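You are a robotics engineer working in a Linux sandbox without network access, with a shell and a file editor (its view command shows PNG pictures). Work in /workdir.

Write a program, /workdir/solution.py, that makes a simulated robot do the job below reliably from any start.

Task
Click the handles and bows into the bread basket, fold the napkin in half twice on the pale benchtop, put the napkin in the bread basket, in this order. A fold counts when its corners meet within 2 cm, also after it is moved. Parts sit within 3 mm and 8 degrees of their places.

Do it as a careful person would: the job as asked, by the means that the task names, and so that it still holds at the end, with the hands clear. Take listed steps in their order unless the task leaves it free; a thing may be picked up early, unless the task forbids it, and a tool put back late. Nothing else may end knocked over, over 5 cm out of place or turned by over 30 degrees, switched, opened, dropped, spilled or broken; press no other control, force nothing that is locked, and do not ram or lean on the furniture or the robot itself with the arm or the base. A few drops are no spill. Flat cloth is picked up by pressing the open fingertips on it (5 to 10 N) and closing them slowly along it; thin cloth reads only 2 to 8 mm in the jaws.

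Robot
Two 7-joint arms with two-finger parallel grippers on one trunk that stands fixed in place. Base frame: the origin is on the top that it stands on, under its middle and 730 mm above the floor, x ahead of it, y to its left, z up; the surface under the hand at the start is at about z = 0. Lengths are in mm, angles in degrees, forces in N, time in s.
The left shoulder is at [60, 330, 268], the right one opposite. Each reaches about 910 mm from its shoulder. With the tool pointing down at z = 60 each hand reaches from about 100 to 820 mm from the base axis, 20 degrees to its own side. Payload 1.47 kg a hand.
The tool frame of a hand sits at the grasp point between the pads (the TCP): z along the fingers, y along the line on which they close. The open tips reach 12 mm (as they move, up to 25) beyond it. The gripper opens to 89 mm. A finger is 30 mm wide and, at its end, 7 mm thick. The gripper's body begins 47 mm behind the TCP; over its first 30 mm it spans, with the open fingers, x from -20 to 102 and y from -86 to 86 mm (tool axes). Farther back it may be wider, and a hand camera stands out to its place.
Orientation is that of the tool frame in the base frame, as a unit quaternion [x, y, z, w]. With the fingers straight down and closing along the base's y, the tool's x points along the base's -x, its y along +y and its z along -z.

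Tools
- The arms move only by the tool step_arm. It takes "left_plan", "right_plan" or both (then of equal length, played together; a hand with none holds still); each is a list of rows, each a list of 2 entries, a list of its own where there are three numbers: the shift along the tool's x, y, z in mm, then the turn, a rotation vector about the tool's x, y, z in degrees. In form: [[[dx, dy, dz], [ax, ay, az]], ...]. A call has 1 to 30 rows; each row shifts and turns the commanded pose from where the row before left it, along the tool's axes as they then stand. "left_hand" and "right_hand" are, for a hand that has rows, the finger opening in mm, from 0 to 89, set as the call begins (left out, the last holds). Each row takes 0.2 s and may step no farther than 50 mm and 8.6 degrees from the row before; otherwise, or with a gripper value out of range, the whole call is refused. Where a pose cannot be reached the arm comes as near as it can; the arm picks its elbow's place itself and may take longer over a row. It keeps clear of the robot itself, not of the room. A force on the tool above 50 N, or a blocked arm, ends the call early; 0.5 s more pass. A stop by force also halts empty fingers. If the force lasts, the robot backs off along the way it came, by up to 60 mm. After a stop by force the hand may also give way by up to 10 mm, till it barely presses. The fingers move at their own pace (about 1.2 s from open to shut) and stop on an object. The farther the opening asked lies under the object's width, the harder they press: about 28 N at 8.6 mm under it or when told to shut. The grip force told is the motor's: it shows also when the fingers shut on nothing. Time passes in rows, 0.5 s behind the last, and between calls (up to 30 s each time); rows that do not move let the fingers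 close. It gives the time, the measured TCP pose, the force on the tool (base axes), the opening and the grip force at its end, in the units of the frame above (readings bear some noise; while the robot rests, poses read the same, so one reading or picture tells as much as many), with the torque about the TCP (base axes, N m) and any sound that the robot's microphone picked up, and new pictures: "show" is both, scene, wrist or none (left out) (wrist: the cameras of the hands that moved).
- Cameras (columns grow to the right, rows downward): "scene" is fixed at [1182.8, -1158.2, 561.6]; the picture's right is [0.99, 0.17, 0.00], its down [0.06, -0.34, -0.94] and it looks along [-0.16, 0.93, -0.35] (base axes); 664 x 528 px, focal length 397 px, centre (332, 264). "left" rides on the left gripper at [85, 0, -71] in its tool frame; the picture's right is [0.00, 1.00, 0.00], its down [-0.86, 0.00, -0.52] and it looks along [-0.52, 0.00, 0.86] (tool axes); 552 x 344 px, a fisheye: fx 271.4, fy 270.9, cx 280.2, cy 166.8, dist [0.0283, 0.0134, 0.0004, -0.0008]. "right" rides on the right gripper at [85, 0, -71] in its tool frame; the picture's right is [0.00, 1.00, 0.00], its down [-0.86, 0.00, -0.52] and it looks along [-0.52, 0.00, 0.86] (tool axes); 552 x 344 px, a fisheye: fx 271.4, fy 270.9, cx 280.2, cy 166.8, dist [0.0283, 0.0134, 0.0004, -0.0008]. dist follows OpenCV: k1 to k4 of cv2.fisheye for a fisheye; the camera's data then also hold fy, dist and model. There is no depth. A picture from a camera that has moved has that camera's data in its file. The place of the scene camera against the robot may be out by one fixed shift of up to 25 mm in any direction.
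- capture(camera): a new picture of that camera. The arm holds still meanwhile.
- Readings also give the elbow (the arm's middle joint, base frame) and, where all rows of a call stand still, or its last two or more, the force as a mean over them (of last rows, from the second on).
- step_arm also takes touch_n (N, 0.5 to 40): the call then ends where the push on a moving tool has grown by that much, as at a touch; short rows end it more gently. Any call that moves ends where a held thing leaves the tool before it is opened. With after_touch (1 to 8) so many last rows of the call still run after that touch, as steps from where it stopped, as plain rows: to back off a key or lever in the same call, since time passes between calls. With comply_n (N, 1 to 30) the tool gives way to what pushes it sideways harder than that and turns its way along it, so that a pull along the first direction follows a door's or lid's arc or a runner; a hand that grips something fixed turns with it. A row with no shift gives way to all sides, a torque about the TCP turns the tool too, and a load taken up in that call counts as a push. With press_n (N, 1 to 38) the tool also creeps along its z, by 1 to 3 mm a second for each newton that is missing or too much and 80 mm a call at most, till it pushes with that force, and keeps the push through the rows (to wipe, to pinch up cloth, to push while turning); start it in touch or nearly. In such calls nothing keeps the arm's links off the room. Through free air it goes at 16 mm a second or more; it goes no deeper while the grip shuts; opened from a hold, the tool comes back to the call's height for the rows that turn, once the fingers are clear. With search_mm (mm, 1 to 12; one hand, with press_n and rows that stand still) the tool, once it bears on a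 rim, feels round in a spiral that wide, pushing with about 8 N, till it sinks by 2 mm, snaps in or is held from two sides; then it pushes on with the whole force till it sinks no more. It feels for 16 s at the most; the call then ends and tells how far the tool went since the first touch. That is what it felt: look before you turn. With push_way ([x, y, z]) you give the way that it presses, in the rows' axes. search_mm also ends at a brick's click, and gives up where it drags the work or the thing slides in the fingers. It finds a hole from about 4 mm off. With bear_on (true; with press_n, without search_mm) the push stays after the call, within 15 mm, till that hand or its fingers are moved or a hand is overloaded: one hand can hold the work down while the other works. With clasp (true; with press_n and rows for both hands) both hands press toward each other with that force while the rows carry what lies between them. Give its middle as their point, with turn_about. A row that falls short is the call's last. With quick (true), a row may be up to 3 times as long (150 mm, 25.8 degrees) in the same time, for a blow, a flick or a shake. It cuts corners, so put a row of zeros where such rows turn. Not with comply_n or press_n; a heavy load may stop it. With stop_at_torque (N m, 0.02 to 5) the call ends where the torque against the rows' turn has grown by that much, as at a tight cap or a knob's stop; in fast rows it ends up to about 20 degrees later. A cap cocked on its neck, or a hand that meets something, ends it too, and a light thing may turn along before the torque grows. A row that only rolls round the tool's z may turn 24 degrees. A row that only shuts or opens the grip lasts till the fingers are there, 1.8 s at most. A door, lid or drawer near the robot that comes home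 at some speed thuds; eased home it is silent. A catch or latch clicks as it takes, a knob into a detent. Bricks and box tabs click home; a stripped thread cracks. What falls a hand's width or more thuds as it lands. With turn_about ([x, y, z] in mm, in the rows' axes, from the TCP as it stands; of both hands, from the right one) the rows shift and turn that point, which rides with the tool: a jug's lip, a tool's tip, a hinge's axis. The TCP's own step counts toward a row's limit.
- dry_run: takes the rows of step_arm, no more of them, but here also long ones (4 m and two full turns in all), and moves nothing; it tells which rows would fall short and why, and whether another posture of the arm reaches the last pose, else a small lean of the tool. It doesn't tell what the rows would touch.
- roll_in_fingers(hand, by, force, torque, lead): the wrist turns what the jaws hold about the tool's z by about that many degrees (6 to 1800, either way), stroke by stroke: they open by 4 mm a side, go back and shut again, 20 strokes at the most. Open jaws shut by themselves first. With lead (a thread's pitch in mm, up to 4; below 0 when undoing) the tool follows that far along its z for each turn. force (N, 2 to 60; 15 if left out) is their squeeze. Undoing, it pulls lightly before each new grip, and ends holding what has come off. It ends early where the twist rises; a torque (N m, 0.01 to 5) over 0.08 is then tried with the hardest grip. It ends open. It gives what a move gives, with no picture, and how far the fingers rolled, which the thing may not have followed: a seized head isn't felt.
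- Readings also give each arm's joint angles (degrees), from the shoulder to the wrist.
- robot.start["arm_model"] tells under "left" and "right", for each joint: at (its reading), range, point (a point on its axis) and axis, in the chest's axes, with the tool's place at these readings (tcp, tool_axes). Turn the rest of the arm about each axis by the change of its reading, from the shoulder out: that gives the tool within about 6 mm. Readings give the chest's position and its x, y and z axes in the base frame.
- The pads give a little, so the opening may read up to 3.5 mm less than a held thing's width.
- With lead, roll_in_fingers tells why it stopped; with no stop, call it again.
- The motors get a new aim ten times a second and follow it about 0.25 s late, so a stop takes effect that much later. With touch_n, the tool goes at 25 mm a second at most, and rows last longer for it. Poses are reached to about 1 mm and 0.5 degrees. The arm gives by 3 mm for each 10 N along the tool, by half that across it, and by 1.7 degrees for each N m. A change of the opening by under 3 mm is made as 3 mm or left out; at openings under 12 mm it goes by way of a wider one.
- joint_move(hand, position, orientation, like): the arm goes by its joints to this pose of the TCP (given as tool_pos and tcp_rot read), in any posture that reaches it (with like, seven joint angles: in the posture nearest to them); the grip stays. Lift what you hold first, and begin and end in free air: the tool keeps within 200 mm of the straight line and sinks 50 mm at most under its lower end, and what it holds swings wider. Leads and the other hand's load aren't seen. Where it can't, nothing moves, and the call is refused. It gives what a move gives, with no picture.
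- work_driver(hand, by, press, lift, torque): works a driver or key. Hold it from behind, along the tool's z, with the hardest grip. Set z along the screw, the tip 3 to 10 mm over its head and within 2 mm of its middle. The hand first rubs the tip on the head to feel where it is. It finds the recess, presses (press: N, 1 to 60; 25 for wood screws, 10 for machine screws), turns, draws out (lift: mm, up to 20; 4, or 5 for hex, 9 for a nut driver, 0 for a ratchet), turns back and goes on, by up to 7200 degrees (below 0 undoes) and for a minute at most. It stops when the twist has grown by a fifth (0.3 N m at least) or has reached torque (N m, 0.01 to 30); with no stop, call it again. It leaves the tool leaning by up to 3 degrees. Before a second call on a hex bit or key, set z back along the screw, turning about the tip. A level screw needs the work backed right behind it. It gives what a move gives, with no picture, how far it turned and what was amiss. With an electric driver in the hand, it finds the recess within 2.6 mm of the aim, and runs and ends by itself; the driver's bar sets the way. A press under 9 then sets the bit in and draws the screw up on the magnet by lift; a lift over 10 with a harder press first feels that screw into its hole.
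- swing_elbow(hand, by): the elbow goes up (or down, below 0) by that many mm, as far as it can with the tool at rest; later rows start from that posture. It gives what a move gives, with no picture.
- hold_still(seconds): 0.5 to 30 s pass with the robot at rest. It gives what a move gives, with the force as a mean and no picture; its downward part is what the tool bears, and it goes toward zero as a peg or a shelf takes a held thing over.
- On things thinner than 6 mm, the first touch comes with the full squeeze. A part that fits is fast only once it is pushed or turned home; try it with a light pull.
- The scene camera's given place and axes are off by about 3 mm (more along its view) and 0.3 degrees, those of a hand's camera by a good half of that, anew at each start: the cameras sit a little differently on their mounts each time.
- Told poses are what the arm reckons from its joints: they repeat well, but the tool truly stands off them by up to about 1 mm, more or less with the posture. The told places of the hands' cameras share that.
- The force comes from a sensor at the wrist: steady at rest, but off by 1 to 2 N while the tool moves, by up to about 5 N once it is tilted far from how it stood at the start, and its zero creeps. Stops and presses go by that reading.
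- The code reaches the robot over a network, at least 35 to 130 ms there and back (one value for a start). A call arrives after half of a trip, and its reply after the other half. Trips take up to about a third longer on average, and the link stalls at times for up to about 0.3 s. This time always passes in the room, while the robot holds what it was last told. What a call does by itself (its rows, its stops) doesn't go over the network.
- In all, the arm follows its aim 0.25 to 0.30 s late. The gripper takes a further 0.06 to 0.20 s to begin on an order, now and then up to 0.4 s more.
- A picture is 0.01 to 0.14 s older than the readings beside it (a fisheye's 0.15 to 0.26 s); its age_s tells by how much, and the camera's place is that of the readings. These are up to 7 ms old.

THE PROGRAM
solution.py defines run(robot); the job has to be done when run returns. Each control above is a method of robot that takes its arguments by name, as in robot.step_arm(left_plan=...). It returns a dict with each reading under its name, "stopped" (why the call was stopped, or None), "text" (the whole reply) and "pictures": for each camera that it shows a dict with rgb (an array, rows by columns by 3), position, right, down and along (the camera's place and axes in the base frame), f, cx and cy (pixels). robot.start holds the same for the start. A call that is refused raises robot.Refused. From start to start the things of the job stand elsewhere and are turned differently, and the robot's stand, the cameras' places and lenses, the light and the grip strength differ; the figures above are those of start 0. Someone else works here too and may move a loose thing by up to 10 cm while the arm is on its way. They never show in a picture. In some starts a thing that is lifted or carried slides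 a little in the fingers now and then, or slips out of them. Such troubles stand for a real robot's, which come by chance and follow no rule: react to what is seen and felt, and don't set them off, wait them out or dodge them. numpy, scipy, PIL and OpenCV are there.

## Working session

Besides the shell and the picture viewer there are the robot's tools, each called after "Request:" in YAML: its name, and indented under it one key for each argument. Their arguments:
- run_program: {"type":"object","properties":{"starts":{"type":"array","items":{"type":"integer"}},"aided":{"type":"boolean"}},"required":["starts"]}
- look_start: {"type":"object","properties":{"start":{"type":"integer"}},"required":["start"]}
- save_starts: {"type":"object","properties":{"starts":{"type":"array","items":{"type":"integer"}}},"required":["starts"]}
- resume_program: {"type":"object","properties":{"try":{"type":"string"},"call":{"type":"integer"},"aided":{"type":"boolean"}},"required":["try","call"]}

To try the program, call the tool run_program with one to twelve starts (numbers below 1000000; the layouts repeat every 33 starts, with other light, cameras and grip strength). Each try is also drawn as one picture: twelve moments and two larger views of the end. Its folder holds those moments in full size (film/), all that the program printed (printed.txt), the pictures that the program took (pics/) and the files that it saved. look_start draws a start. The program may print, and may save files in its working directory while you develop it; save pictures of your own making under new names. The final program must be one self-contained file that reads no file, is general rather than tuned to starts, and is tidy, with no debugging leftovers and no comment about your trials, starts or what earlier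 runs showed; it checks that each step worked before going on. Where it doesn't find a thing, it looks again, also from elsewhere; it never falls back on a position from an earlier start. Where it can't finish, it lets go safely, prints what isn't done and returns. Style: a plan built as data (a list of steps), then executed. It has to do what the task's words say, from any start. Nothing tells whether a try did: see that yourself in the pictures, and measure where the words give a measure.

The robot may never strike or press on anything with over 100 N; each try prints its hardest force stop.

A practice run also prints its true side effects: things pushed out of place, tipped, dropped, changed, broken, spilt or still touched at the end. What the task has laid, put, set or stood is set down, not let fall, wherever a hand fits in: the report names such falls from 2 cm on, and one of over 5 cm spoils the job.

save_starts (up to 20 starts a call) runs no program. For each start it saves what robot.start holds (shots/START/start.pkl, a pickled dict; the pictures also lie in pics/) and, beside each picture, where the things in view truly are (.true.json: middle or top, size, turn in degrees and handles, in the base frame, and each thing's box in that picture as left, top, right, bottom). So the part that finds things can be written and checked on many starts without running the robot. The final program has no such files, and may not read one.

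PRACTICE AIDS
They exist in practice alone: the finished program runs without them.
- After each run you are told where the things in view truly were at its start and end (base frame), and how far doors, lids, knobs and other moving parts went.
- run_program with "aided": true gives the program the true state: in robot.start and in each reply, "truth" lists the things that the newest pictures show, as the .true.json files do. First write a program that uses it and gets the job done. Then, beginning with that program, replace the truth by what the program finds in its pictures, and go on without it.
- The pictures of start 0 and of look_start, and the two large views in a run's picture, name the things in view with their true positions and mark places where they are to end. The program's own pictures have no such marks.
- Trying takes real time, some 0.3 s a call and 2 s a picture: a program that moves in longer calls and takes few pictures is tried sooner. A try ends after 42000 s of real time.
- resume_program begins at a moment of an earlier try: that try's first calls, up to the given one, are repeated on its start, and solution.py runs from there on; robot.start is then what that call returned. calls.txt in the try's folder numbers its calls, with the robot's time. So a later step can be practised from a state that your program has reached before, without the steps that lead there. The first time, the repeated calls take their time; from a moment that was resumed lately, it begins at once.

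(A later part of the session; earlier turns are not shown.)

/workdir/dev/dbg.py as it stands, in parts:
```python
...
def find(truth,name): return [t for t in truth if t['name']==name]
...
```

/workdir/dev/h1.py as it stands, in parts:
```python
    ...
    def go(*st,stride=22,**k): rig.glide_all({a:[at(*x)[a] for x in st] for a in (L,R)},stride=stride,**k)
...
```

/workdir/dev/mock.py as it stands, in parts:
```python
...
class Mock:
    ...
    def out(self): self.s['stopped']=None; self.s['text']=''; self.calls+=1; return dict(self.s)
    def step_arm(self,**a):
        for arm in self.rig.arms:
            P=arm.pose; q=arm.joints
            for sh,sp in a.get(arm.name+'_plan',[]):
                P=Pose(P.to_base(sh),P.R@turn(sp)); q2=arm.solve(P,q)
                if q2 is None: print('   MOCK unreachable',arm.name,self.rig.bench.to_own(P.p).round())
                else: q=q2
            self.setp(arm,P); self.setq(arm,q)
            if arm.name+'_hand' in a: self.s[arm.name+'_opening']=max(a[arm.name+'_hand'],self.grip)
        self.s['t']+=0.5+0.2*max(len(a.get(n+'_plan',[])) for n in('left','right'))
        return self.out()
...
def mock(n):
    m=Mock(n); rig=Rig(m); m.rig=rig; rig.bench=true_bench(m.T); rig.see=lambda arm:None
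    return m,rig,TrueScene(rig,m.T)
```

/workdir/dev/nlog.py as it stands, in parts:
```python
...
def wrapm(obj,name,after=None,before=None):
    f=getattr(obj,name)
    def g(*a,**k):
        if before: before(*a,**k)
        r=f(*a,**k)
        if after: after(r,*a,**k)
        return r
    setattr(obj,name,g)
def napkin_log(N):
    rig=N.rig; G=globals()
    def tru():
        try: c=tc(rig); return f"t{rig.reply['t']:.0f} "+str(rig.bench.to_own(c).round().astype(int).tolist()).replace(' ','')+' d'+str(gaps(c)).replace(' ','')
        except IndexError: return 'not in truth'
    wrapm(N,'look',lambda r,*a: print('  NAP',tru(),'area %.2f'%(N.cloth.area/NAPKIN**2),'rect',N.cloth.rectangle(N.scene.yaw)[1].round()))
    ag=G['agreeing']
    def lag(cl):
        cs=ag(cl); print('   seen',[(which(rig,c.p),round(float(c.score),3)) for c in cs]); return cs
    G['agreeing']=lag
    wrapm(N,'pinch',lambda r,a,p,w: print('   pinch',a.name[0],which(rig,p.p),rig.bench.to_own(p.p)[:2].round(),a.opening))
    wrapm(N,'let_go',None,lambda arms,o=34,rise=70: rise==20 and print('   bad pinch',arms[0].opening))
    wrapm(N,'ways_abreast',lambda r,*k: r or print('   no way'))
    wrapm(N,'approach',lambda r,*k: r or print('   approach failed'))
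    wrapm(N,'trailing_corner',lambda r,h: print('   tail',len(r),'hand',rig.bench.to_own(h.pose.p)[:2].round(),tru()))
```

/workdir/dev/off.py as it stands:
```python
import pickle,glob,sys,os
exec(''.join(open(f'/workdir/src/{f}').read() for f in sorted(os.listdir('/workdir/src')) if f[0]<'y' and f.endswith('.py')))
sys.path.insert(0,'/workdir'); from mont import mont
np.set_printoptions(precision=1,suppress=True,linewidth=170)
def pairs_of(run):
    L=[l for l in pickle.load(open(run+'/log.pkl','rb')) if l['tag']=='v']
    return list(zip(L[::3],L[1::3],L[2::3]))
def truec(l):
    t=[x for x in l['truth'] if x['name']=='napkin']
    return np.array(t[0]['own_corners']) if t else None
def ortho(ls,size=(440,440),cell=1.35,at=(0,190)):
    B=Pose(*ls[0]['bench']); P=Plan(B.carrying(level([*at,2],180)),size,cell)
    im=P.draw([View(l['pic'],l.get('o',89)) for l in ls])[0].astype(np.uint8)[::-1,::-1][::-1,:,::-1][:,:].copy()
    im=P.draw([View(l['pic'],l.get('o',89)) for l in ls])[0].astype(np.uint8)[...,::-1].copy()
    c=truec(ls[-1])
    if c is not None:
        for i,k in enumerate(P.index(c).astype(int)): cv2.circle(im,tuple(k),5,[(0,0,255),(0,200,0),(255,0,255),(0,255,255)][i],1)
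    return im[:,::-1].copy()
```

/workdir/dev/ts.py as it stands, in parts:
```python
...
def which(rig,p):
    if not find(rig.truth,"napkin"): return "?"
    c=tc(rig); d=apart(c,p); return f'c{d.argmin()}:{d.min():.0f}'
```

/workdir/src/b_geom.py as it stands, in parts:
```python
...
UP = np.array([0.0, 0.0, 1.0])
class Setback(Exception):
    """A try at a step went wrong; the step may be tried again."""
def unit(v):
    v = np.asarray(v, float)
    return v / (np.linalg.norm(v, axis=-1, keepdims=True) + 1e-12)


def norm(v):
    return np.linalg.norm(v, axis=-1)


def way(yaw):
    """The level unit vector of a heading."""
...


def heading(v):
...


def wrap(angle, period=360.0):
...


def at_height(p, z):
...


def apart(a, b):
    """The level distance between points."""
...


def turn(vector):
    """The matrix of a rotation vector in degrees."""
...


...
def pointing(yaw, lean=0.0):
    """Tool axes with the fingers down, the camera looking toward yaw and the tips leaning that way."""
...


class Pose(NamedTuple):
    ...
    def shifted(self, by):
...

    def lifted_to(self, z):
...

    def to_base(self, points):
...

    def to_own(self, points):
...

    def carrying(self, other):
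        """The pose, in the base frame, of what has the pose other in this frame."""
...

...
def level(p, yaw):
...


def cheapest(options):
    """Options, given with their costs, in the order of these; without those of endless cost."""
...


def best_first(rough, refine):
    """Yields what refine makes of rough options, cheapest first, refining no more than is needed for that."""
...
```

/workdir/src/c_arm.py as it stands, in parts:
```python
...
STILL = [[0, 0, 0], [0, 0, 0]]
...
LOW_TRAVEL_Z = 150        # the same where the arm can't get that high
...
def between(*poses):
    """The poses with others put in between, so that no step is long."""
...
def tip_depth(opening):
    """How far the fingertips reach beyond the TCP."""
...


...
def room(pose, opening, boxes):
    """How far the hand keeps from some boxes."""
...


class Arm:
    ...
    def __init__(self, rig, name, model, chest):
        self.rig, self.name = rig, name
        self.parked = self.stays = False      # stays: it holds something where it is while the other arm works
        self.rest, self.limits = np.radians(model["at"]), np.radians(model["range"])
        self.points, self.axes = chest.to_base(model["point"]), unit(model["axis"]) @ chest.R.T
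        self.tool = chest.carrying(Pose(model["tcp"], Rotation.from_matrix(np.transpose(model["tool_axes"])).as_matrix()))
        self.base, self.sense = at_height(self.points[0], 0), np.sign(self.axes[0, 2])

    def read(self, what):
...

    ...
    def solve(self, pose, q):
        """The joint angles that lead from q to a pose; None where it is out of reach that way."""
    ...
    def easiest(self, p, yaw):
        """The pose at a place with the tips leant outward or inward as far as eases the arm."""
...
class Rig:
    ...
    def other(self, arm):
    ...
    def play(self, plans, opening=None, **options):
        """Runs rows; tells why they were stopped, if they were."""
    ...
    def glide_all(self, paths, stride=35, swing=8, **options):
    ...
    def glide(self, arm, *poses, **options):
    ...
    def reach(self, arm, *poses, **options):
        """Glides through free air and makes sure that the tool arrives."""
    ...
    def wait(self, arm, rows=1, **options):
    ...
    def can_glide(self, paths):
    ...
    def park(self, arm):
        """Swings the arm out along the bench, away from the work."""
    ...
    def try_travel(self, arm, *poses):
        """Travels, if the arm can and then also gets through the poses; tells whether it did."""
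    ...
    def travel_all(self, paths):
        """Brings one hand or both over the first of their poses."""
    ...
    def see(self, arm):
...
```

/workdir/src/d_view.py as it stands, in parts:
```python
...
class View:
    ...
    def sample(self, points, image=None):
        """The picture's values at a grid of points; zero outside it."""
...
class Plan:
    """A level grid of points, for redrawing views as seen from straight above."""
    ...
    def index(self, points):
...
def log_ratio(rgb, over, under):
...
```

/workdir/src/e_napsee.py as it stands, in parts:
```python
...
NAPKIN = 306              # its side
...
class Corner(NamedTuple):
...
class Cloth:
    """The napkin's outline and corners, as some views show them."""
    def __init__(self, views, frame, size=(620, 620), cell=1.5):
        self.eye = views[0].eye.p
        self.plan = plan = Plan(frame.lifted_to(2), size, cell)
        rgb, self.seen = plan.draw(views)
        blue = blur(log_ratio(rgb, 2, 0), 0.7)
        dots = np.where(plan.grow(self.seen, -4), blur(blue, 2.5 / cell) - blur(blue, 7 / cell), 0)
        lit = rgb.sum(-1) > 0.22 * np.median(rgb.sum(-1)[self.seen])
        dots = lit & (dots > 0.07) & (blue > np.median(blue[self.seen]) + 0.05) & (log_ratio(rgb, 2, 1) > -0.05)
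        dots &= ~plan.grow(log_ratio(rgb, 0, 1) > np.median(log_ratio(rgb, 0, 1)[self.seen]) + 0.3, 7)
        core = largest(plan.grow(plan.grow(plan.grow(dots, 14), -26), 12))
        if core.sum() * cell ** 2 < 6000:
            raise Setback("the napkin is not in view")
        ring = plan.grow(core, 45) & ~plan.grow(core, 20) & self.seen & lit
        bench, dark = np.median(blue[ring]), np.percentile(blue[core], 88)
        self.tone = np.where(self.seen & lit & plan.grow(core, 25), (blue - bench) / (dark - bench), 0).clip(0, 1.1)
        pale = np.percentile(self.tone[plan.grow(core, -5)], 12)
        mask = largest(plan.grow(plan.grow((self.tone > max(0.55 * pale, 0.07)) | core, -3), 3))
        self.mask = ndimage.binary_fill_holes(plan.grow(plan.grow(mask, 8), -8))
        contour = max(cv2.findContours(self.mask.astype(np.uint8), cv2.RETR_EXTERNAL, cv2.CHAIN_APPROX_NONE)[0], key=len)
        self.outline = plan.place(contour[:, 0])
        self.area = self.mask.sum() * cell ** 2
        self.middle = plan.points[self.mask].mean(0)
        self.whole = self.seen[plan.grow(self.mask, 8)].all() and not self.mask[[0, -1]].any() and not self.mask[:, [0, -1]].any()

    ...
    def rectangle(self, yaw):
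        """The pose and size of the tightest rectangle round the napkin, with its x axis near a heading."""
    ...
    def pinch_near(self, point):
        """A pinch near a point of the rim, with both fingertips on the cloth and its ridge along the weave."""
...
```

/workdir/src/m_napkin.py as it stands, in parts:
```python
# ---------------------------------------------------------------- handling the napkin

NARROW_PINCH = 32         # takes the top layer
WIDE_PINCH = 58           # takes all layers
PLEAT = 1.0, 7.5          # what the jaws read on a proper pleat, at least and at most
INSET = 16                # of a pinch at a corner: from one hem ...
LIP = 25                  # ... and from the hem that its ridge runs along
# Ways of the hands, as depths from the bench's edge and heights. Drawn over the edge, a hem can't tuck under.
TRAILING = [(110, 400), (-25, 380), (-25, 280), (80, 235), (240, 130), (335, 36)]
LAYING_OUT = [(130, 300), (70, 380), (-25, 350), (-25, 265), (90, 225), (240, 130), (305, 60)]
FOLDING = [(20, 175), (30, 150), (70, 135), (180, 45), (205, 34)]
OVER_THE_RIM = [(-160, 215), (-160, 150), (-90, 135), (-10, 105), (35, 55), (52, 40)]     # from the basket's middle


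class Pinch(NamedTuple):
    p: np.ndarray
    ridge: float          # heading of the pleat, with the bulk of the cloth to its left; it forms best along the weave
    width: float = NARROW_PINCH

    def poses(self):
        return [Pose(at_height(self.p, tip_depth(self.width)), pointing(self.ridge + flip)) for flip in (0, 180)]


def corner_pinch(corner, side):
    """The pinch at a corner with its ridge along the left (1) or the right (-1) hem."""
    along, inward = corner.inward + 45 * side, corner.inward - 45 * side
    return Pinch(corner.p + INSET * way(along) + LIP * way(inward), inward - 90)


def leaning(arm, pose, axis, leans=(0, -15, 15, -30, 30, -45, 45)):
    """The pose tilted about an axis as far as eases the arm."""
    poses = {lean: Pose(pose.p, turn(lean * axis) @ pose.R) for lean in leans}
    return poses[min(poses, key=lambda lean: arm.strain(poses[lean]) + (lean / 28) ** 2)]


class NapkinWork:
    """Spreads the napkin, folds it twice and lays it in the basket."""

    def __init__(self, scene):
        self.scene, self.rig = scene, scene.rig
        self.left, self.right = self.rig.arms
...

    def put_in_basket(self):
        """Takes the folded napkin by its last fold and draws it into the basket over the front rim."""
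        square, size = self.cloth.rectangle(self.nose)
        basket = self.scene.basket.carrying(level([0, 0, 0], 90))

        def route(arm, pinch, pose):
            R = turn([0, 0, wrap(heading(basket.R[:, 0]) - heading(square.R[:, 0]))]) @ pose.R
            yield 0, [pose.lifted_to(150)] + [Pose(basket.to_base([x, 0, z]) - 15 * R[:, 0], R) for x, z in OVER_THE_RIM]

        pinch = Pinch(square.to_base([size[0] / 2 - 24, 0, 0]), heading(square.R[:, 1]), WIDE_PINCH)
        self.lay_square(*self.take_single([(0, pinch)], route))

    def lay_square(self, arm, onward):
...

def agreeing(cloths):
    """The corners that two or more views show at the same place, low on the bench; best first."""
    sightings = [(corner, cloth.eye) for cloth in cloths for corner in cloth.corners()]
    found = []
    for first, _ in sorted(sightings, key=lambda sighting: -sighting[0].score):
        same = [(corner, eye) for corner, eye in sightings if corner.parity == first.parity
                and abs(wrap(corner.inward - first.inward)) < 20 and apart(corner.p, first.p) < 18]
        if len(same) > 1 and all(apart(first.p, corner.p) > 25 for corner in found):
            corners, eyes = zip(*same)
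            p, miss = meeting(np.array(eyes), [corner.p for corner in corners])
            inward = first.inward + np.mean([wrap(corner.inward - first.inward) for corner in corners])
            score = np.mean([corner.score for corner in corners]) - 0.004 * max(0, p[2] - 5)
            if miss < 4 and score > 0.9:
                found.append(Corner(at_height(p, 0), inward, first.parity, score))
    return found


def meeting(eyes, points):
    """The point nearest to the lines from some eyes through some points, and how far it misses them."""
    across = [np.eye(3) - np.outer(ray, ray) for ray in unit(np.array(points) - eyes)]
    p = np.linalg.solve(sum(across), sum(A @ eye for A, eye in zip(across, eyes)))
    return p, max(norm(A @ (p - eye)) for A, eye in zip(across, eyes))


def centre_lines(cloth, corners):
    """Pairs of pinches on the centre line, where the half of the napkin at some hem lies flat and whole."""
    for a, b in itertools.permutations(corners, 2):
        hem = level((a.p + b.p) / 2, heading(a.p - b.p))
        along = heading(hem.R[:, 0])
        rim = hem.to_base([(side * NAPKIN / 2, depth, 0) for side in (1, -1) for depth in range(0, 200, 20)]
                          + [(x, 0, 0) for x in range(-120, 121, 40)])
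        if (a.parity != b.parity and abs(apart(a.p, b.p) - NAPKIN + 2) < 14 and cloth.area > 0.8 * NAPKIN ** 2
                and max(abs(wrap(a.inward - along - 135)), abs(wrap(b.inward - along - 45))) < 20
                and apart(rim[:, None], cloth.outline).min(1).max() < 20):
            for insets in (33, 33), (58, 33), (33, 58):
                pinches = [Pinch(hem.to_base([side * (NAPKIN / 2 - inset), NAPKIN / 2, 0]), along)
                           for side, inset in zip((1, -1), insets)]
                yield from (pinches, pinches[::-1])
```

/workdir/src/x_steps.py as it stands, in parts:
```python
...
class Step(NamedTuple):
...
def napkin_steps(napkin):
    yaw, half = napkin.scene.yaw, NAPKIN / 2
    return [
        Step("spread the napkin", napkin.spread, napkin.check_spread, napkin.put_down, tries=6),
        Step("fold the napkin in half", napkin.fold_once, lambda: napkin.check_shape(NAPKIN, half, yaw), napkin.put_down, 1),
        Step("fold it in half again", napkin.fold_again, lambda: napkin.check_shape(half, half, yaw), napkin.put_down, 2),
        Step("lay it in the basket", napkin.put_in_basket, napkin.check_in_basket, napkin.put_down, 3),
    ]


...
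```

```bash
cd /workdir && cp src/m_napkin.py dev/old_napkin2.py && python3 - <<'EOF'
s=open('src/m_napkin.py').read()
head='''# ---------------------------------------------------------------- handling the napkin

NARROW_PINCH = 32         # takes the top layer
WIDE_PINCH = 58           # takes all layers
PLEAT = 1.3, 7.5          # what the jaws read on a proper pleat, at least and at most
EMPTY = 0.6               # jaws that read less hold nothing
INSET = 16                # of a pinch at a corner: from one hem ...
LIP = 25                  # ... and from the hem that its ridge runs along
HELD_SPAN = NAPKIN - 2 * INSET
HEM_AT = 35               # how far from the bench's edge the front hem comes to lie
# Ways of the hands, as depths from the bench's edge and heights. Drawn over the edge, a hem can't tuck under.
OVER_THE_EDGE = [(130, 300), (70, 380), (-25, 350), (-25, 265), (90, 225)]
LAYING_OUT = OVER_THE_EDGE + [(HEM_AT + 205, 130), (HEM_AT + 285, 45)]
DOUBLING_BACK = OVER_THE_EDGE + [(HEM_AT + 230, 110), (HEM_AT + 110, 100)]
# From the lower hem, with the hands' leans: the tips come down ahead and draw back, so that the lip can't roll under.
MEETING = [(LIP + 35, 68, -30), (LIP + 5, 38, -30), (LIP + 1, 30, 0)]
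# Ways of one hand, from the middle of the finished square toward its last fold.
LAYING_SQUARE = [(-135, 170), (-125, 150), (-85, 135), (25, 45), (50, 34)]
OVER_THE_RIM = [(-160, 215), (-160, 150), (-90, 135), (-10, 105), (35, 55), (52, 40)]


class Pinch(NamedTuple):
    p: np.ndarray
    ridge: float          # heading of the pleat, with the bulk of the cloth to its left; it forms best along the weave
    width: float = NARROW_PINCH
    side: int = 0         # the side of the hand that it is meant for, if any

    def poses(self):
        return [Pose(at_height(self.p, tip_depth(self.width)), pointing(self.ridge + flip)) for flip in (0, 180)]


def corner_pinch(corner, side):
    """The pinch at a corner with its ridge along the left (1) or the right (-1) hem."""
    along, inward = corner.inward + 45 * side, corner.inward - 45 * side
    return Pinch(corner.p + INSET * way(along) + LIP * way(inward), inward - 90, side=side)


def leaning(arm, pose, axis, leans=(0, -15, 15, -30, 30, -45, 45)):
    """The pose tilted about an axis as far as eases the arm."""
    poses = {lean: Pose(pose.p, turn(lean * axis) @ pose.R) for lean in leans}
    return poses[min(poses, key=lambda lean: arm.strain(poses[lean]) + (lean / 28) ** 2)]


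class Hold(NamedTuple):
    """How the napkin hangs between both hands."""
    facings: dict         # of the hands' cameras, from the bench's length
    span: float
    frame: Pose           # the hands keep to either side of its y axis


class NapkinWork:
    """Spreads the napkin, folds it twice and lays it in the basket."""

    def __init__(self, scene):
        self.scene, self.rig = scene, scene.rig
        self.left, self.right = self.rig.arms
        self.cloth = self.hold = self.nose = None

    # ---- looking

    def look(self, distance=430, shifts=(-110, 0, 110), arms=None):
        """Finds the napkin as it lies now; gives the views."""
        for farther in (0, 40, 90):
            target = at_height(self.scene.napkin_at, 0)
            views = self.rig.look(target, distance + farther, shifts, arms)
            self.cloth = Cloth(views, level(target, self.scene.yaw))
            self.scene.napkin_at = self.cloth.middle
            if self.cloth.whole or arms:
                break
        return views

    def inner_rim(self, holder):
        """Pinches on that rim of the trailing napkin which faces the free hand."""
        held = holder.pose.p
        self.look(380, (-50, 50), [self.rig.other(holder)])
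        rim, trailing = self.cloth.outline, heading(self.cloth.middle - held)
        for length in (225, 250, 195):
            ring = rim[np.abs(apart(rim, held) - length) < 6]
            if len(ring):
                yield self.cloth.pinch_near(min(ring, key=lambda p: holder.side * wrap(heading(p - held) - trailing)))

    def hem_end(self, holder):
        """The pinch at the far end of the hem that runs straight from the holding hand."""
        held = holder.pose.p
        target = at_height(held, 0) - (NAPKIN - 50) * self.scene.area.R[:, 1]
        views = self.rig.look(target, 320, (-70, 0, 70), [self.rig.other(holder)])
        for corner in agreeing(views, level(target, self.scene.yaw), (440, 440)):
            off = wrap(heading(held - corner.p) - corner.inward)
            if 235 < apart(corner.p, held) < 305 and abs(off + 45 * holder.side) < 25:
                yield corner_pinch(corner, -holder.side)

    def lower_corner(self, arm):
        """The corner of the lower layer that a hand's camera sees on the bench in front of the hand."""
        expected = self.hold.frame.to_base([arm.side * NAPKIN / 2, HEM_AT, 0])
        cloth = Cloth([self.rig.see(arm)], level(expected, self.scene.yaw), (330, 220))
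        return next((corner for corner in cloth.corners() if corner.score > 0.85 and apart(corner.p, expected) < 60
                     and abs(wrap(corner.inward - self.scene.yaw - 90 - 45 * arm.side)) < 22), None)

    # ---- pinching

    def pinch(self, arm, pose, width):
        """Presses the open fingertips on the cloth and shuts them."""
        rig = self.rig
        for wider in (0, 8, 16):
            rig.reach(arm, pose.shifted(40 * UP), opening=width + wider)
            rig.glide(arm, pose.shifted(-8 * UP), stride=5, touch_n=4)
            rig.wait(arm, 3, press_n=8)
            rig.wait(arm, 2, opening=0, press_n=8)
            rig.glide(arm, arm.pose.shifted(8 * UP))
            if PLEAT[0] <= arm.opening < PLEAT[1]:
                return
            self.let_go([arm], width, rise=20)
        raise Setback("the fingers did not get hold of the napkin")

    def carry(self, paths, stride=22, **options):
        stopped = self.rig.glide_all(paths, stride=stride, **options)
        if min(arm.opening for arm in paths) < EMPTY:
            self.hold = None
            raise Setback("the napkin has left the fingers")
        if stopped and "touch_n" not in options:
            raise Setback(f"the napkin could not be carried: {stopped}")

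    def let_go(self, arms, opening=34, rise=70, **options):
        self.hold = None
        for _ in range(3):
            self.rig.play({arm: [STILL] * 2 for arm in arms}, opening=opening, **options)
            if min(arm.opening for arm in arms) > opening - 6:
                break
            self.rig.glide_all({arm: [arm.pose.shifted(8 * UP)] for arm in arms})
        self.rig.glide_all({arm: [arm.pose.shifted(rise * UP)] for arm in arms}, stride=20)

    def put_down(self):
        """After a setback: lays whatever hangs from the fingers on the bench and lets go."""
        area = self.scene.area
        self.left.stays = self.right.stays = False
        if self.hold:
            with contextlib.suppress(Setback):
                self.lay_out()
        holding = [arm for arm in self.rig.arms if EMPTY < arm.opening < 15]
        if holding and max(arm.pose.p[2] for arm in holding) > 75:
            if len(holding) == 1:
                self.rig.park(self.rig.other(holding[0]))
            middle = np.mean([arm.pose.p for arm in holding], 0)
            shift = at_height(area.to_base([0, 230, 0]) - middle, 0)
            self.rig.glide_all({arm: [arm.pose.lifted_to(max(middle[2], 240)), arm.pose.shifted(shift / 2).lifted_to(220),
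                                      arm.pose.shifted(shift).lifted_to(50)] for arm in holding}, stride=22)
            self.scene.napkin_at = area.to_base([0, 160, 0])
        if holding:
            self.let_go(holding)

    def fits(self, poses, opening, margin=5):
        return all(room(pose, opening, self.scene.boxes) > margin for pose in poses)

    # ---- with one hand

    def take_single(self, pinches, route):
        """Takes the napkin at the handiest of some pinches, given with their costs; route yields ways on, with theirs."""
        def ways(pinch):
            for arm, pose in itertools.product(self.rig.arms, pinch.poses()):
                if pinch.side in (0, arm.side) and self.fits([pose], pinch.width) and np.isfinite(arm.strain(pose)):
                    yield from cheapest((cost + arm.strain(pose.lifted_to(LOW_TRAVEL_Z), pose, *onward), (arm, pinch, pose, onward))
                                        for cost, onward in route(arm, pinch, pose) if self.fits(between(pose, *onward), 30))[:1]

        for arm, pinch, pose, onward in best_first(pinches, ways):
            if self.rig.try_travel(arm, pose, *onward):
                self.pinch(arm, pose, pinch.width)
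                return arm, onward
        raise Setback("no hand can take the napkin where it lies")

    def lane(self, holder):
        """The line along which a hand is to lay a hem for the other hand to take up its end, and the cost of that."""
        area, options = self.scene.area, []
        for cost, aside in enumerate((110, 70, 30)):
            end = Pinch(area.to_base([holder.side * (aside + LIP), HEM_AT, 0]), self.scene.yaw + 90)
            strain = min(self.rig.other(holder).strain(pose.lifted_to(LOW_TRAVEL_Z), pose) for pose in end.poses())
            options.append((min(strain, 30) + cost, holder.side * aside))
        return min(options)

    def trail(self, corners):
        """Lifts the napkin by a corner and trails it over the bench: the hem square to the pleat comes to lie straight."""
        area, cloth = self.scene.area, self.cloth
        pinches = [(150 * max(0, 0.98 - corner.score), corner_pinch(corner, side)) for corner in corners[:3] for side in (1, -1)]
        rim = cloth.outline[area.to_own(cloth.outline)[:, 1] > 10][::15]
        tips = rim[np.argsort(-apart(rim, cloth.middle))]
        pinches += [(25 + 2 * rank, cloth.pinch_near(p)) for rank, p in enumerate(tips[::max(1, len(tips) // 10)])]

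        def route(arm, pinch, pose):
            yaw, (cost, aside) = heading(-pose.R[:, 0]), self.lane(arm)
            top, end = area.to_base([aside - 170 * arm.side, 70, 400]), area.to_base([aside, 325, 36])
            facing = yaw - pinch.ridge
            later = (self.track(arm, facing + 90 * arm.side, aside, LAYING_OUT[2::2])
                     + self.track(arm, facing, arm.side * HELD_SPAN / 2, DOUBLING_BACK[::2]))
            for more, slant in enumerate((150, 130, 110)):
                short = wrap(self.scene.yaw + slant * arm.side - pinch.ridge)
                for twist in (short, short - 360 * np.sign(short)):
                    rising = [arm.easiest(top, yaw + twist * part) for part in (0.1, 0.55, 1)]
                    yield cost + more + (twist / 150) ** 2, [pose.lifted_to(150), *rising, Pose(end, pointing(yaw + twist)), *later]

        arm, onward = self.take_single(pinches, route)
        self.carry({arm: onward[:5]}, stride=26)
        self.scene.napkin_at = (onward[3].p + onward[4].p) / 2
        return arm, wrap(heading(-onward[-1].R[:, 0]) - self.scene.yaw)

    # ---- with both hands

    def track(self, arm, facing, aside, stops, frame=None):
        """A hand's poses along a line over the work area; stops are depths, heights and, where they matter, leans."""
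        frame, poses = frame or self.scene.area, []
        for depth, z, *lean in stops:
            pose = frame.carrying(Pose(np.array([aside, depth, z]), pointing(facing)))
            pose = leaning(arm, pose, frame.R[:, 0], lean) if lean else leaning(arm, pose, frame.R[:, 0])
            while not self.fits([pose], 36):
                pose = pose.shifted(8 * UP)
            poses.append(pose)
        return poses

    def abreast(self, hold, stops):
        return {arm: self.track(arm, hold.facings[arm], arm.side * hold.span / 2, stops, hold.frame) for arm in self.rig.arms}

    def ways_abreast(self, grips, stops, frame, facings):
        """The ways for both hands from their grips through some stops, easiest first."""
        options = []
        for poses in itertools.product(grips[self.left], grips[self.right]):
            twist = wrap(self.scene.yaw - heading(poses[0].p - poses[1].p))
            middle, halfway = (poses[0].p + poses[1].p) / 2, turn([0, 0, twist / 2])
            centre = at_height(middle + frame.to_base([0, stops[0][0], 0]), 440) / 2
            nearest = {arm: 90 * round(wrap(heading(-pose.R[:, 0]) + twist - self.scene.yaw) / 90)
                       for arm, pose in zip(self.rig.arms, poses)}
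            hold = Hold({**nearest, **facings}, apart(poses[0].p, poses[1].p), frame)
            if abs(twist) < 135 and self.fits(poses, NARROW_PINCH):
                onward = self.abreast(hold, stops)
                paths = {arm: [pose, pose.lifted_to(150), Pose(centre + halfway @ at_height(pose.p - middle, 0), halfway @ pose.R),
                               *onward[arm]] for arm, pose in zip(self.rig.arms, poses)}
                options.append((self.rig.strain(paths), paths, hold))
        return [option[1:] for option in cheapest(options) if option[0] < 25]

    def approach(self, paths):
        """Brings the free hands over their pinches; tells whether both hands can go on from there."""
        try:
            self.rig.travel_all({arm: path for arm, path in paths.items() if not arm.stays})
        except Setback:
            return False
        return self.rig.can_glide(paths)

    def hang(self, pinches, stops, frame, facings):
        """Hangs the napkin taut between both hands, if they can; pinches is for the free ones, facings for a holding one."""
        grips = {arm: pinches[arm].poses() if arm in pinches else [arm.pose] for arm in self.rig.arms}
        self.left.stays = self.right.stays = False
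        ways = self.ways_abreast(grips, stops, frame, facings)
        for arm in facings:
            arm.stays = True
        for paths, hold in ways:
            if self.approach(paths):
                for arm in pinches:
                    self.pinch(arm, paths[arm][0], NARROW_PINCH)
                self.left.stays = self.right.stays = False
                self.carry({arm: path[1:4] for arm, path in paths.items()}, stride=26)
                self.carry(self.abreast(hold._replace(span=NAPKIN), stops[:1]), stride=5, touch_n=4)
                self.hold = hold._replace(span=apart(self.left.pose.p, self.right.pose.p) - 6)
                return True
        return False

    def lay_out(self):
        hold, self.hold = self.hold, None
        self.carry(self.abreast(hold, LAYING_OUT[1:]))
        self.scene.napkin_at = hold.frame.to_base([0, HEM_AT + NAPKIN / 2, 0])

    # ---- steps

    def spread(self):
        """Gets the napkin to hang from two neighbouring corners."""
        area = self.scene.area
        corners = agreeing(self.look(), self.cloth.plan.frame)
        for ends in straight_hems(self.cloth, corners):
            if self.hang({arm: corner_pinch(end, arm.side) for arm, end in zip(self.rig.arms, ends)}, DOUBLING_BACK, area, {}):
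                return
        holder, facing = self.trail(corners)
        helper, holder.stays = self.rig.other(holder), True
        lane = area.shifted((self.lane(holder)[1] - 110 * holder.side) * area.R[:, 0])
        if not any(self.hang({helper: pinch}, LAYING_OUT, lane, {holder: facing + 90 * holder.side}) for pinch in self.inner_rim(holder)):
            raise Setback("the other hand does not get at the napkin")
        self.lay_out()
        self.let_go([helper], 45)
        holder.stays = True
        if not any(self.hang({helper: pinch}, DOUBLING_BACK, area, {holder: facing}) for pinch in self.hem_end(holder)):
            raise Setback("no second corner lies ready")

    def check_hanging(self):
        if abs(self.hold.span - HELD_SPAN - 4) > 12:
            raise Setback("the hands do not hold the two ends of a hem")

    def fold_once(self):
        """Lays half of the hanging napkin down and doubles the rest back over that."""
        for _ in range(2):
            self.carry(self.abreast(self.hold, DOUBLING_BACK[1:]))
            left, right = map(self.lower_corner, self.rig.arms)
            if left and right and abs(apart(left.p, right.p) - NAPKIN + 4) < 16:
                hem = level(at_height(left.p + right.p, 0) / 2, heading(left.p - right.p))
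                self.carry(self.abreast(self.hold._replace(frame=hem), MEETING), stride=14)
                self.rig.play({arm: [STILL] * 4 for arm in self.rig.arms}, press_n=2.5)
                self.let_go(self.rig.arms, 36, press_n=2.5)
                self.scene.napkin_at = hem.to_base([0, NAPKIN / 4, 0])
                return
        raise Setback("the napkin does not hang square")

    def fold_again(self):
        """Lifts the doubled napkin by its middle, so that its halves fall together, and lays it on its side."""
        strip, area = self.cloth.rectangle(self.scene.yaw)[0], self.scene.area

        def route(arm, pinch, pose):
            R = turn([0, 0, wrap(self.scene.yaw - heading(strip.R[:, 0]))]) @ pose.R
            for nose in (180, 0):
                square = area.carrying(level([55 * way(nose)[0], 125, 0], nose))
                yield nose == 0, [pose.lifted_to(170)] + [Pose(square.to_base([x, 0, z]), R) for x, z in LAYING_SQUARE]

        self.lay_square(*self.take_single([(0, Pinch(strip.p, heading(strip.R[:, 1]), WIDE_PINCH))], route))

'''
i=s.index('    def put_in_basket'); j=s.index('def agreeing')
tail='''def straight_hems(cloth, corners):
    """The left and the right corner, as seen from the bulk of the cloth, of each hem that lies straight."""
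    for left, right in itertools.permutations(corners, 2):
        along = heading(left.p - right.p)
        if (left.parity != right.parity and abs(apart(left.p, right.p) - NAPKIN + 4) < 16 and min(left.score, right.score) > 0.93
                and max(abs(wrap(left.inward - along - 135)), abs(wrap(right.inward - along - 45))) < 20
                and apart(np.linspace(left.p, right.p, 20)[:, None], cloth.outline).min(1).max() < 25):
            yield left, right


'''
open('src/m_napkin.py','w').write(head+s[i:j]+tail)
e=open('src/e_napsee.py').read()
e+='''def meeting(eyes, points):
    """The point nearest to the lines from some eyes through some points, and how far it misses them."""
    across = [np.eye(3) - np.outer(ray, ray) for ray in unit(np.array(points) - eyes)]
    p = np.linalg.solve(sum(across), sum(A @ eye for A, eye in zip(across, eyes)))
    return p, max(norm(A @ (p - eye)) for A, eye in zip(across, eyes))


def cloth_height(views, p):
    """How high the cloth lies at a place: there its checks agree best between the views."""
    patch = Plan(level(at_height(p, 0), 0), (28, 28), 1).points

    def agreement(z):
        images = [log_ratio(view.sample(patch + z * UP), 2, 0).ravel() for view in views
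                  if view.sample(patch + z * UP, view.free).min() > 0.9]
        matches = [unit(a - a.mean()) @ unit(b - b.mean()) for a, b in itertools.combinations(images, 2)]
        return np.mean(matches or [-1])

    return max(range(-4, 40), key=agreement)


def agreeing(views, frame, size=(620, 620)):
    """The corners that two or more views show at the same place; the cleanest and flattest first."""
    sightings, found = [], []
    for view in views:
        with contextlib.suppress(Setback):
            sightings += [(corner, view.eye.p) for corner in Cloth([view], frame, size).corners()]
    for first, _ in sorted(sightings, key=lambda sighting: -sighting[0].score):
        same = [(corner, eye) for corner, eye in sightings if corner.parity == first.parity
                and abs(wrap(corner.inward - first.inward)) < 20 and apart(corner.p, first.p) < 18]
        if len(same) > 1 and all(apart(first.p, corner.p) > 25 for corner in found):
            corners, eyes = zip(*same)
            p, miss = meeting(np.array(eyes), [corner.p for corner in corners])
            inward = first.inward + np.mean([wrap(corner.inward - first.inward) for corner in corners])
            score = np.mean([corner.score for corner in corners]) - 0.004 * max(0, p[2] - 5)
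            if miss < 4 and score > 0.9:
                bulk = cloth_height(views, p + 40 * way(inward))
                found.append(Corner(at_height(p, 0), inward, first.parity, score - 0.003 * max(0, bulk - 9)))
    return sorted(found, key=lambda corner: -corner.score)


'''
e=e.replace('        self.eye = views[0].eye.p\n','')
open('src/e_napsee.py','w').write(e)
a=open('src/c_arm.py').read()
a=a.replace('self.rig, self.name = rig, name\n','self.rig, self.name, self.side = rig, name, 1 if name == "left" else -1\n')
open('src/c_arm.py','w').write(a)
x=open('src/x_steps.py').read()
x=x.replace('Step("spread the napkin", napkin.spread, napkin.check_spread,','Step("spread the napkin", napkin.spread, napkin.check_hanging,')
open('src/x_steps.py','w').write(x)
n=open('dev/nlog.py').read()
n=n.replace("def lag(cl):\n        cs=ag(cl);","def lag(*a):\n        cs=ag(*a);").replace("lambda arms,o=34,rise=70:","lambda arms,o=34,rise=70,**k:")
n=n[:n.index("    wrapm(N,'trailing_corner'")]+"""    wrapm(N,'hang',lambda r,*k: r and print('   hang span %.0f'%N.hold.span,list(N.hold.facings.values()),[a.opening for a in rig.arms]))
    wrapm(N,'lower_corner',lambda r,a: print('   lower',r and (which(rig,r.p),round(float(r.score),2)),tru() if a.side<0 else ''))
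"""
open('dev/nlog.py','w').write(n)
EOF
cat > /tmp/mk.py <<'EOF'
exec(open('/workdir/dev/mock.py').read())
import time
for n in map(int,sys.argv[1:]):
    m,rig,scene=mock(n); N=NapkinWork(scene); B=rig.bench
    c=np.array(find(m.T,'napkin')[0]['own_corners']); t0=time.time()
    mid=at_height(scene.napkin_at,0)
    class C: pass
    N.cloth=C(); N.cloth.outline=np.linspace(c[2],c[3],50); N.cloth.middle=mid; N.cloth.pinch_near=lambda p:Pinch(at_height(p,0),0)
    corners=[Corner(at_height(c[2],0),heading(mid-c[2]),0,0.985),Corner(at_height(c[3],0),heading(mid-c[3]),1,0.97)]
    wp=N.pinch; N.pinch=lambda a,p,w:(print('  pinch',a.name[0],B.to_own(p.p)[:2].round(),end=''),wp(a,p,w))
    wa=N.ways_abreast
    def w2(*a):
        r=wa(*a); print(' ways',[(round(rig.strain(p),1),list(h.facings.values())) for p,h in r],end=''); return r
    N.ways_abreast=w2
    N.look=lambda *a:None; N.cloth.plan=C(); N.cloth.plan.frame=None; agreeing=lambda *a:corners
    N.inner_rim=lambda h:[Pinch(at_height(h.pose.p,0)+225*way(scene.yaw-90-31*h.side),scene.yaw+59*h.side)]
    N.hem_end=lambda h:[corner_pinch(Corner(at_height(h.pose.p,0)+B.R@[25*h.side,-290,0],scene.yaw+90+45*h.side,0,1),-h.side)]
    print(n,end='')
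    try:
        N.spread(); N.lower_corner=lambda a:Corner(B.to_base([151*a.side,35,0]),0,0,1); N.fold_once(); print(' ok %.0fs'%(time.time()-t0))
    except Setback as e: print(' FAIL',e)
EOF
(python3 /tmp/mk.py 2 13 4 14 > /tmp/o1 2>&1 &  python3 /tmp/mk.py 17 18 20 22 > /tmp/o2 2>&1; wait); cat /tmp/o1 /tmp/o2 | cut -c1-330
```

```text
2  pinch r [-98. 377.] ways [(np.float64(2.2), [0, -270.0])]  pinch l [ 46. 132.] ways [(np.float64(1.6), [0, -180.0])] FAIL no second corner lies ready
13  pinch l [-56. 353.] ways [(np.float64(0.9), [-90.0, 0]), (np.float64(2.5), [-90.0, 180])]  pinch r [ -6. 132.] ways [] FAIL no second corner lies ready
4  pinch l [ 48. 422.] ways [(np.float64(2.5), [90.0, 180]), (np.float64(2.7), [90.0, 0])]  pinch r [ -6. 132.] ways [(np.float64(1.3), [0.0, 0]), (np.float64(2.0), [0.0, -180])]  pinch r [150.  46.]   MOCK unreachable right [-150.   95.   68.]
   MOCK unreachable right [-150.   87.   61.]
   MOCK unreachable right [-150.   80.   53.]
   MOCK unreachable right [-150.   72.   46.]
 ok 5s
14 FAIL no hand can take the napkin where it lies
17  pinch r [-76. 270.] ways [(np.float64(3.1), [-180, -270.0]), (np.float64(4.0), [0, -270.0])]  pinch l [  6. 132.] ways [(np.float64(1.7), [-180, -179.99999999999997]), (np.float64(1.9), [0, -179.99999999999997])]  pinch l [-150.   46.]   MOCK unreachable left [150.  63.  34.]
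   MOCK unreachable left [150.  62.  32.]
   MOCK unreachable left [150.  61.  30.]
   MOCK unreachable left [150.  61.  30.]
   MOCK unreachable left [150.  61.  30.]
   MOCK unreachable left [150.  61.  30.]
   MOCK unreachable left [150.  61.  30.]
   MOCK unreachable left [150.  61.  30.]
   MOCK unreachable left [150.  61.  30.]
   MOCK unreachable left [150.  61.  30.]
   MOCK unreachable left [150.  61.  48.]
   MOCK unreachable left [150.  61.  65.]
   MOCK unreachable left [150.  61.  83.]
   MOCK unreachable left [150.  61. 100.]
   MOCK unreachable left [150.  61. 100.]
 ok 5s
18  pinch l [-13. 387.] ways [(np.float64(2.4), [90.0, 0]), (np.float64(3.0), [90.0, -180])]  pinch r [ -6. 132.] ways [(np.float64(1.8), [0.0, -180]), (np.float64(1.9), [0.0, 0])]  pinch r [150.  46.] ok 5s
20  pinch l [ 80. 392.] ways [(np.float64(4.4), [90.0, 180]), (np.float64(4.7), [90.0, 0])]  pinch r [ -6. 132.] ways [(np.float64(2.6), [0.0, -180]), (np.float64(2.9), [0.0, 0])]  pinch r [150.  46.] ok 7s
22  pinch r [-97. 324.] ways [(np.float64(3.1), [-180, -270.0]), (np.float64(4.0), [0, -270.0])]  pinch l [  6. 132.] ways [(np.float64(1.7), [-180, -179.99999999999997]), (np.float64(1.9), [0, -179.99999999999997])]  pinch l [-150.   46.]   MOCK unreachable left [150.  63.  34.]
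   MOCK unreachable left [150.  62.  32.]
   MOCK unreachable left [150.  61.  30.]
   MOCK unreachable left [150.  61.  30.]
   MOCK unreachable left [150.  61.  30.]
   MOCK unreachable left [150.  61.  30.]
   MOCK unreachable left [150.  61.  30.]
   MOCK unreachable left [150.  61.  30.]
   MOCK unreachable left [150.  61.  30.]
   MOCK unreachable left [150.  61.  30.]
   MOCK unreachable left [150.  61.  48.]
   MOCK unreachable left [150.  61.  65.]
   MOCK unreachable left [150.  61.  83.]
   MOCK unreachable left [150.  61. 100.]
   MOCK unreachable left [150.  61. 100.]
 ok 5s
```

```bash
cd /workdir && python3 - <<'EOF'
s=open('src/m_napkin.py').read()
def rep(a,b):
    global s
    assert a in s,a
    s=s.replace(a,b)
rep('''LAYING_OUT = OVER_THE_EDGE + [(HEM_AT + 205, 130), (HEM_AT + 285, 45)]
''','''LAYING_OUT = OVER_THE_EDGE + [(HEM_AT + 205, 125), (HEM_AT + 252, 50)]
DRAWN_OUT = (HEM_AT + 288, 38)
''')
rep('''# From the lower hem, with the hands' leans: the tips come down ahead and draw back, so that the lip can't roll under.
MEETING = [(LIP + 35, 68, -30), (LIP + 5, 38, -30), (LIP + 1, 30, 0)]''','''# With the hands' leans: the tips come down ahead and draw back, so that the lip can't roll under.
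MEETING = [(HEM_AT + LIP + 22, 75, -30), (HEM_AT + LIP - 10, 41, -30), (HEM_AT + LIP + 1, 30, 0)]''')
rep('''def leaning(arm, pose, axis, leans=(0, -15, 15, -30, 30, -45, 45)):
    """The pose tilted about an axis as far as eases the arm."""
    poses = {lean: Pose(pose.p, turn(lean * axis) @ pose.R) for lean in leans}
    return poses[min(poses, key=lambda lean: arm.strain(poses[lean]) + (lean / 28) ** 2)]
''','''def leaning(arm, pose, axis, wanted=None):
    """The pose tilted about an axis through the fingertips: as far as is wanted, or else as eases the arm."""
    tip = pose.to_base([0, 0, tip_depth(0)])
    leans = range(-45, 46, 15) if wanted is None else range(wanted, 1, 10)
    poses = {lean: Pose(tip + turn(lean * axis) @ (pose.p - tip), turn(lean * axis) @ pose.R) for lean in leans}
    return poses[min(poses, key=lambda lean: arm.strain(poses[lean]) + ((lean - (wanted or 0)) / 28) ** 2)]
''')
rep('''pose = leaning(arm, pose, frame.R[:, 0], lean) if lean else leaning(arm, pose, frame.R[:, 0])''','''pose = leaning(arm, pose, frame.R[:, 0], *lean)''')
rep('''                hem = level(at_height(left.p + right.p, 0) / 2, heading(left.p - right.p))
                self.carry(self.abreast(self.hold._replace(frame=hem), MEETING), stride=14)''','''                hem = level(at_height(left.p + right.p, 0) / 2, heading(left.p - right.p))
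                self.carry(self.abreast(self.hold._replace(frame=hem.shifted(-HEM_AT * hem.R[:, 1])), MEETING), stride=14)''')
i=s.index('    def lane(self'); j=s.index('    def trail(self')
s=s[:i]+'''    def lane(self, holder):
        """The line along which a hand is to lay a hem for the other hand to take up its end, and the cost of that."""
        area, options = self.scene.area, []
        for cost, aside in enumerate(holder.side * np.array([110, 70, 30])):
            held = min((self.track(holder, facing, aside, [DRAWN_OUT]) for facing in (90, -90)), key=lambda poses: holder.strain(*poses))
            end = Pinch(area.to_base([aside + holder.side * LIP, HEM_AT, 0]), self.scene.yaw + 90)
            strain = min(self.rig.strain({holder: held * 2, self.rig.other(holder): [pose.lifted_to(LOW_TRAVEL_Z), pose]})
                         for pose in end.poses())
            options.append((min(strain, 12) + cost, aside))
        return min(options)

'''+s[j:]
rep('''            yaw, (cost, aside) = heading(-pose.R[:, 0]), self.lane(arm)
            top, end = area.to_base([aside - 170 * arm.side, 70, 400]), area.to_base([aside, 325, 36])
''','''            yaw, (cost, aside) = heading(-pose.R[:, 0]), lanes[arm]
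            end = area.to_base([aside, *DRAWN_OUT])
            top = min((area.to_base([aside - across * arm.side, 70, 400]) for across in (170, 130, 90)),
                      key=lambda p: arm.strain(arm.easiest(p, heading(arm.base - p))) // 3)
''')
rep('''        def route(arm, pinch, pose):
            yaw, (cost''','''        lanes = {arm: self.lane(arm) for arm in self.rig.arms}

        def route(arm, pinch, pose):
            yaw, (cost''')
rep('''
        pinches += [(25 + 2 * rank, cloth.pinch_near(p)) for rank, p in enumerate(tips[::max(1, len(tips) // 10)])]

''','''
        pinches += [(25 + 2 * rank, cloth.pinch_near(p)) for rank, p in enumerate(tips[::max(1, len(tips) // 10)])]
''')
rep('''        return arm, wrap(heading(-onward[-1].R[:, 0]) - self.scene.yaw)''','''        return arm, round(wrap(heading(-onward[-1].R[:, 0]) - self.scene.yaw)), lanes[arm][1]''')
rep('''        holder, facing = self.trail(corners)''','''        holder, facing, aside = self.trail(corners)''')
rep('''(self.lane(holder)[1] - 110 * holder.side)''','''(aside - 110 * holder.side)''')
rep('''        self.let_go([helper], 45)
''','''        self.let_go([helper], 45)
        self.carry({holder: self.track(holder, facing + 90 * holder.side, area.to_own(holder.pose.p)[0], [DRAWN_OUT])}, stride=15)
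''')
rep('''for arm, end in zip(self.rig.arms, ends)}, DOUBLING_BACK, area, {}):''','''for arm, end in zip(self.rig.arms, ends)}, DOUBLING_BACK + MEETING, area, {}):''')
rep('''self.hang({helper: pinch}, DOUBLING_BACK, area''','''self.hang({helper: pinch}, DOUBLING_BACK + MEETING, area''')
open('src/m_napkin.py','w').write(s)
m=open('dev/mock.py').read()
m=m.replace("    def step_arm(self,**a):\n","    def step_arm(self,**a):\n        if a.get('touch_n') and 'left_plan' in a and 'right_plan' in a:\n            n=max(0,int((283-apart(*[x.pose.p for x in self.rig.arms]))/10)); a={**a,'left_plan':a['left_plan'][:min(n,2)],'right_plan':a['right_plan'][:min(n,2)]}\n")
open('dev/mock.py','w').write(m)
k=open('/tmp/mk.py').read()
k=k.replace("round(rig.strain(p),1)","round(float(rig.strain(p)),1)").replace("    print(n,end='')","""    ta=rig.travel_all
    def t2(p):
        try: ta(p)
        except Setback as e: print(' [',e,']',end=''); raise
    rig.travel_all=t2
    print(n,[np.round(N.lane(a),1).tolist() for a in rig.arms],end='')""")
open('/tmp/mk.py','w').write(k)
EOF
(python3 /tmp/mk.py 2 13 4 14 > /tmp/o1 2>&1 &  python3 /tmp/mk.py 17 18 20 22 > /tmp/o2 2>&1; wait); cat /tmp/o1 /tmp/o2 | cut -c1-330 | uniq
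```

```text
2 [[0.8, 110.0], [1.8, -70.0]]  pinch r [-98. 377.] ways [(2.2, [0, -270])]  pinch l [ 46. 130.] ways [(1.3, [0, -180])] [ the right arm is in the way ] FAIL no second corner lies ready
13 [[0.8, 110.0], [1.8, -70.0]]  pinch l [-56. 353.] ways [(0.8, [-90, 0]), (2.5, [-90, 180])]  pinch r [ -6. 130.] ways [] FAIL no second corner lies ready
4 [[0.3, 110.0], [3.5, -30.0]]  pinch l [ 48. 422.] ways [(2.1, [90, 0]), (2.1, [90, 180])]  pinch r [ -6. 130.] ways [(1.8, [0, -180]), (2.0, [0, 0])]  pinch r [119.  43.] ok 5s
14 [[0.7, 110.0], [12, -110]] FAIL no hand can take the napkin where it lies
17 [[12, 110], [0.3, -110.0]]  pinch r [-76. 270.] ways [(3.0, [-180, -270]), (4.0, [0, -270])]  pinch l [  6. 130.] ways [(1.6, [-180, -180]), (2.2, [0, -180])]  pinch l [-119.   49.] ok 7s
18 [[0.3, 110.0], [5.1, -30.0]]  pinch l [-13. 387.] ways [(2.6, [90, 0]), (3.0, [90, 180])]  pinch r [ -6. 130.] ways [(1.6, [0, 0]), (1.7, [0, -180])]  pinch r [118.  43.] ok 6s
20 [[1.0, 110.0], [2.2, -110.0]]  pinch l [ 80. 392.] ways [(3.5, [90, -180]), (4.0, [90, 0])]  pinch r [ -6. 130.] ways [(2.2, [0, -180]), (2.3, [0, 0])]  pinch r [118.  43.] ok 7s
22 [[12, 110], [0.3, -110.0]]  pinch r [-97. 324.] ways [(3.0, [-180, -270]), (4.0, [0, -270])]  pinch l [  6. 130.] ways [(1.6, [-180, -180]), (2.2, [0, -180])]  pinch l [-119.   49.] ok 6s
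```

```bash
cd /workdir && python3 - <<'EOF'
s=open('src/m_napkin.py').read()
def rep(a,b):
    global s
    assert a in s,a
    s=s.replace(a,b)
i=s.index('    def lane(self'); j=s.index('    def trail(self')
s=s[:i]+'''    def lane(self, holder, facing):
        """The line along which a hand is to lay a hem for the other hand to take up its end, and the cost of that."""
        area, options = self.scene.area, []
        for cost, aside in enumerate(holder.side * np.array([110, 70, 30])):
            grips = {holder: self.track(holder, facing + 90 * holder.side, aside, [DRAWN_OUT]),
                     self.rig.other(holder): Pinch(area.to_base([aside, HEM_AT + INSET, 0]), self.scene.yaw + 90).poses()}
            ways = self.ways_abreast(grips, DOUBLING_BACK[::2] + MEETING[1:], area, {holder: facing})
            options.append((min([12] + [way[0] for way in ways]) + cost, aside))
        return min(options)

'''+s[j:]
rep("lanes = {arm: self.lane(arm) for arm in self.rig.arms}","lanes = {(arm, facing): self.lane(arm, facing) for arm in self.rig.arms for facing in (0, 180)}")
rep('''            yaw, (cost, aside) = heading(-pose.R[:, 0]), lanes[arm]
''','''            yaw = heading(-pose.R[:, 0])
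            facing = round(yaw - pinch.ridge) % 360
            cost, aside = lanes[arm, facing]
''')
rep('''            facing = yaw - pinch.ridge
            later = (self.track(arm, facing + 90 * arm.side, aside, LAYING_OUT[2::2])
                     + self.track(arm, facing, arm.side * HELD_SPAN / 2, DOUBLING_BACK[::2]))
''','''            later = self.track(arm, facing + 90 * arm.side, aside, LAYING_OUT[::2]) + self.track(arm, facing, aside, LAYING_OUT[:1])
''')
rep('''        return arm, round(wrap(heading(-onward[-1].R[:, 0]) - self.scene.yaw)), lanes[arm][1]''','''        facing = round(heading(-onward[-1].R[:, 0]) - self.scene.yaw) % 360
        return arm, facing, lanes[arm, facing][1]''')
rep("return [option[1:] for option in cheapest(options) if option[0] < 25]","return [option for option in cheapest(options) if option[0] < 25]")
rep("for paths, hold in ways:","for _, paths, hold in ways:")
open('src/m_napkin.py','w').write(s)
k=open('/tmp/mk.py').read()
k=k.replace("r=wa(*a); print(' ways',[(round(float(rig.strain(p)),1),list(h.facings.values())) for p,h in r],end='')","r=wa(*a); len(a[1])>6 and print(' ways',[(round(float(s),1),list(h.facings.values())) for s,p,h in r],end='')").replace("[np.round(N.lane(a),1).tolist() for a in rig.arms]","[np.round(N.lane(a,f),1).tolist() for a in rig.arms for f in (0,180)]")
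open('/tmp/mk.py','w').write(k)
EOF
cat > /tmp/d.py <<'EOF'
exec(open('/workdir/dev/mock.py').read())
m,rig,scene=mock(14); N=NapkinWork(scene); B=rig.bench; L,R=rig.arms
c=np.array(find(m.T,'napkin')[0]['own_corners']); print(B.to_own(c))
for across in (170,130,90):
    p=B.to_base([110-across,70,400]); print([round(float(L.strain(L.easiest(p,scene.yaw+y))),1) for y in range(0,360,45)])
for f in (0,180):
    print([round(float(L.strain(p)),1) for p in N.track(L,f+90,110,LAYING_OUT)], N.fits(between(*N.track(L,f+90,110,LAYING_OUT[::2])),30), N.fits([Pose(B.to_base([110,*DRAWN_OUT]),pointing(scene.yaw+f+150))],30))
EOF
(python3 /tmp/mk.py 2 13 14 > /tmp/o1 2>&1 &  python3 /tmp/d.py > /tmp/o2 2>&1; wait); cat /tmp/o1 /tmp/o2 | cut -c1-330 | uniq
```

```text
2 [[3.3, 110.0], [8.3, 110.0], [2.8, -110.0], [1.4, -110.0]]  pinch r [-98. 377.] ways [(1.6, [0, 90])]  pinch l [  6. 130.] ways [(1.6, [0, 180])] [ the right arm is in the way ] FAIL no second corner lies ready
13 [[3.3, 110.0], [8.3, 110.0], [2.8, -110.0], [1.4, -110.0]]  pinch r [-52. 365.] ways [(1.6, [0, 90])]  pinch l [  6. 130.] ways [(1.6, [0, 180])] [ the right arm is in the way ] FAIL no second corner lies ready
14 [[2.2, 110.0], [12, 110], [12, -110], [6.2, -30.0]] FAIL no hand can take the napkin where it lies
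[[-13. 257.   9.]
 [-10. 322.   1.]
 [153. 498.   1.]
 [-27. 419.   1.]]
[0.2, 0.2, 0.2, 0.6, 1.7, 2.4, 0.8, 0.3]
[0.0, 0.0, 0.1, 0.4, 1.5, 2.3, 0.7, 0.1]
[0.2, 0.2, 0.3, 0.6, 1.7, 2.6, 0.9, 0.4]
[0.0, 0.2, 0.1, 0.1, 0.0, 0.1, 0.2] True False
[0.7, 0.7, 0.9, 0.8, 0.8, 0.5, 0.5] True True
```

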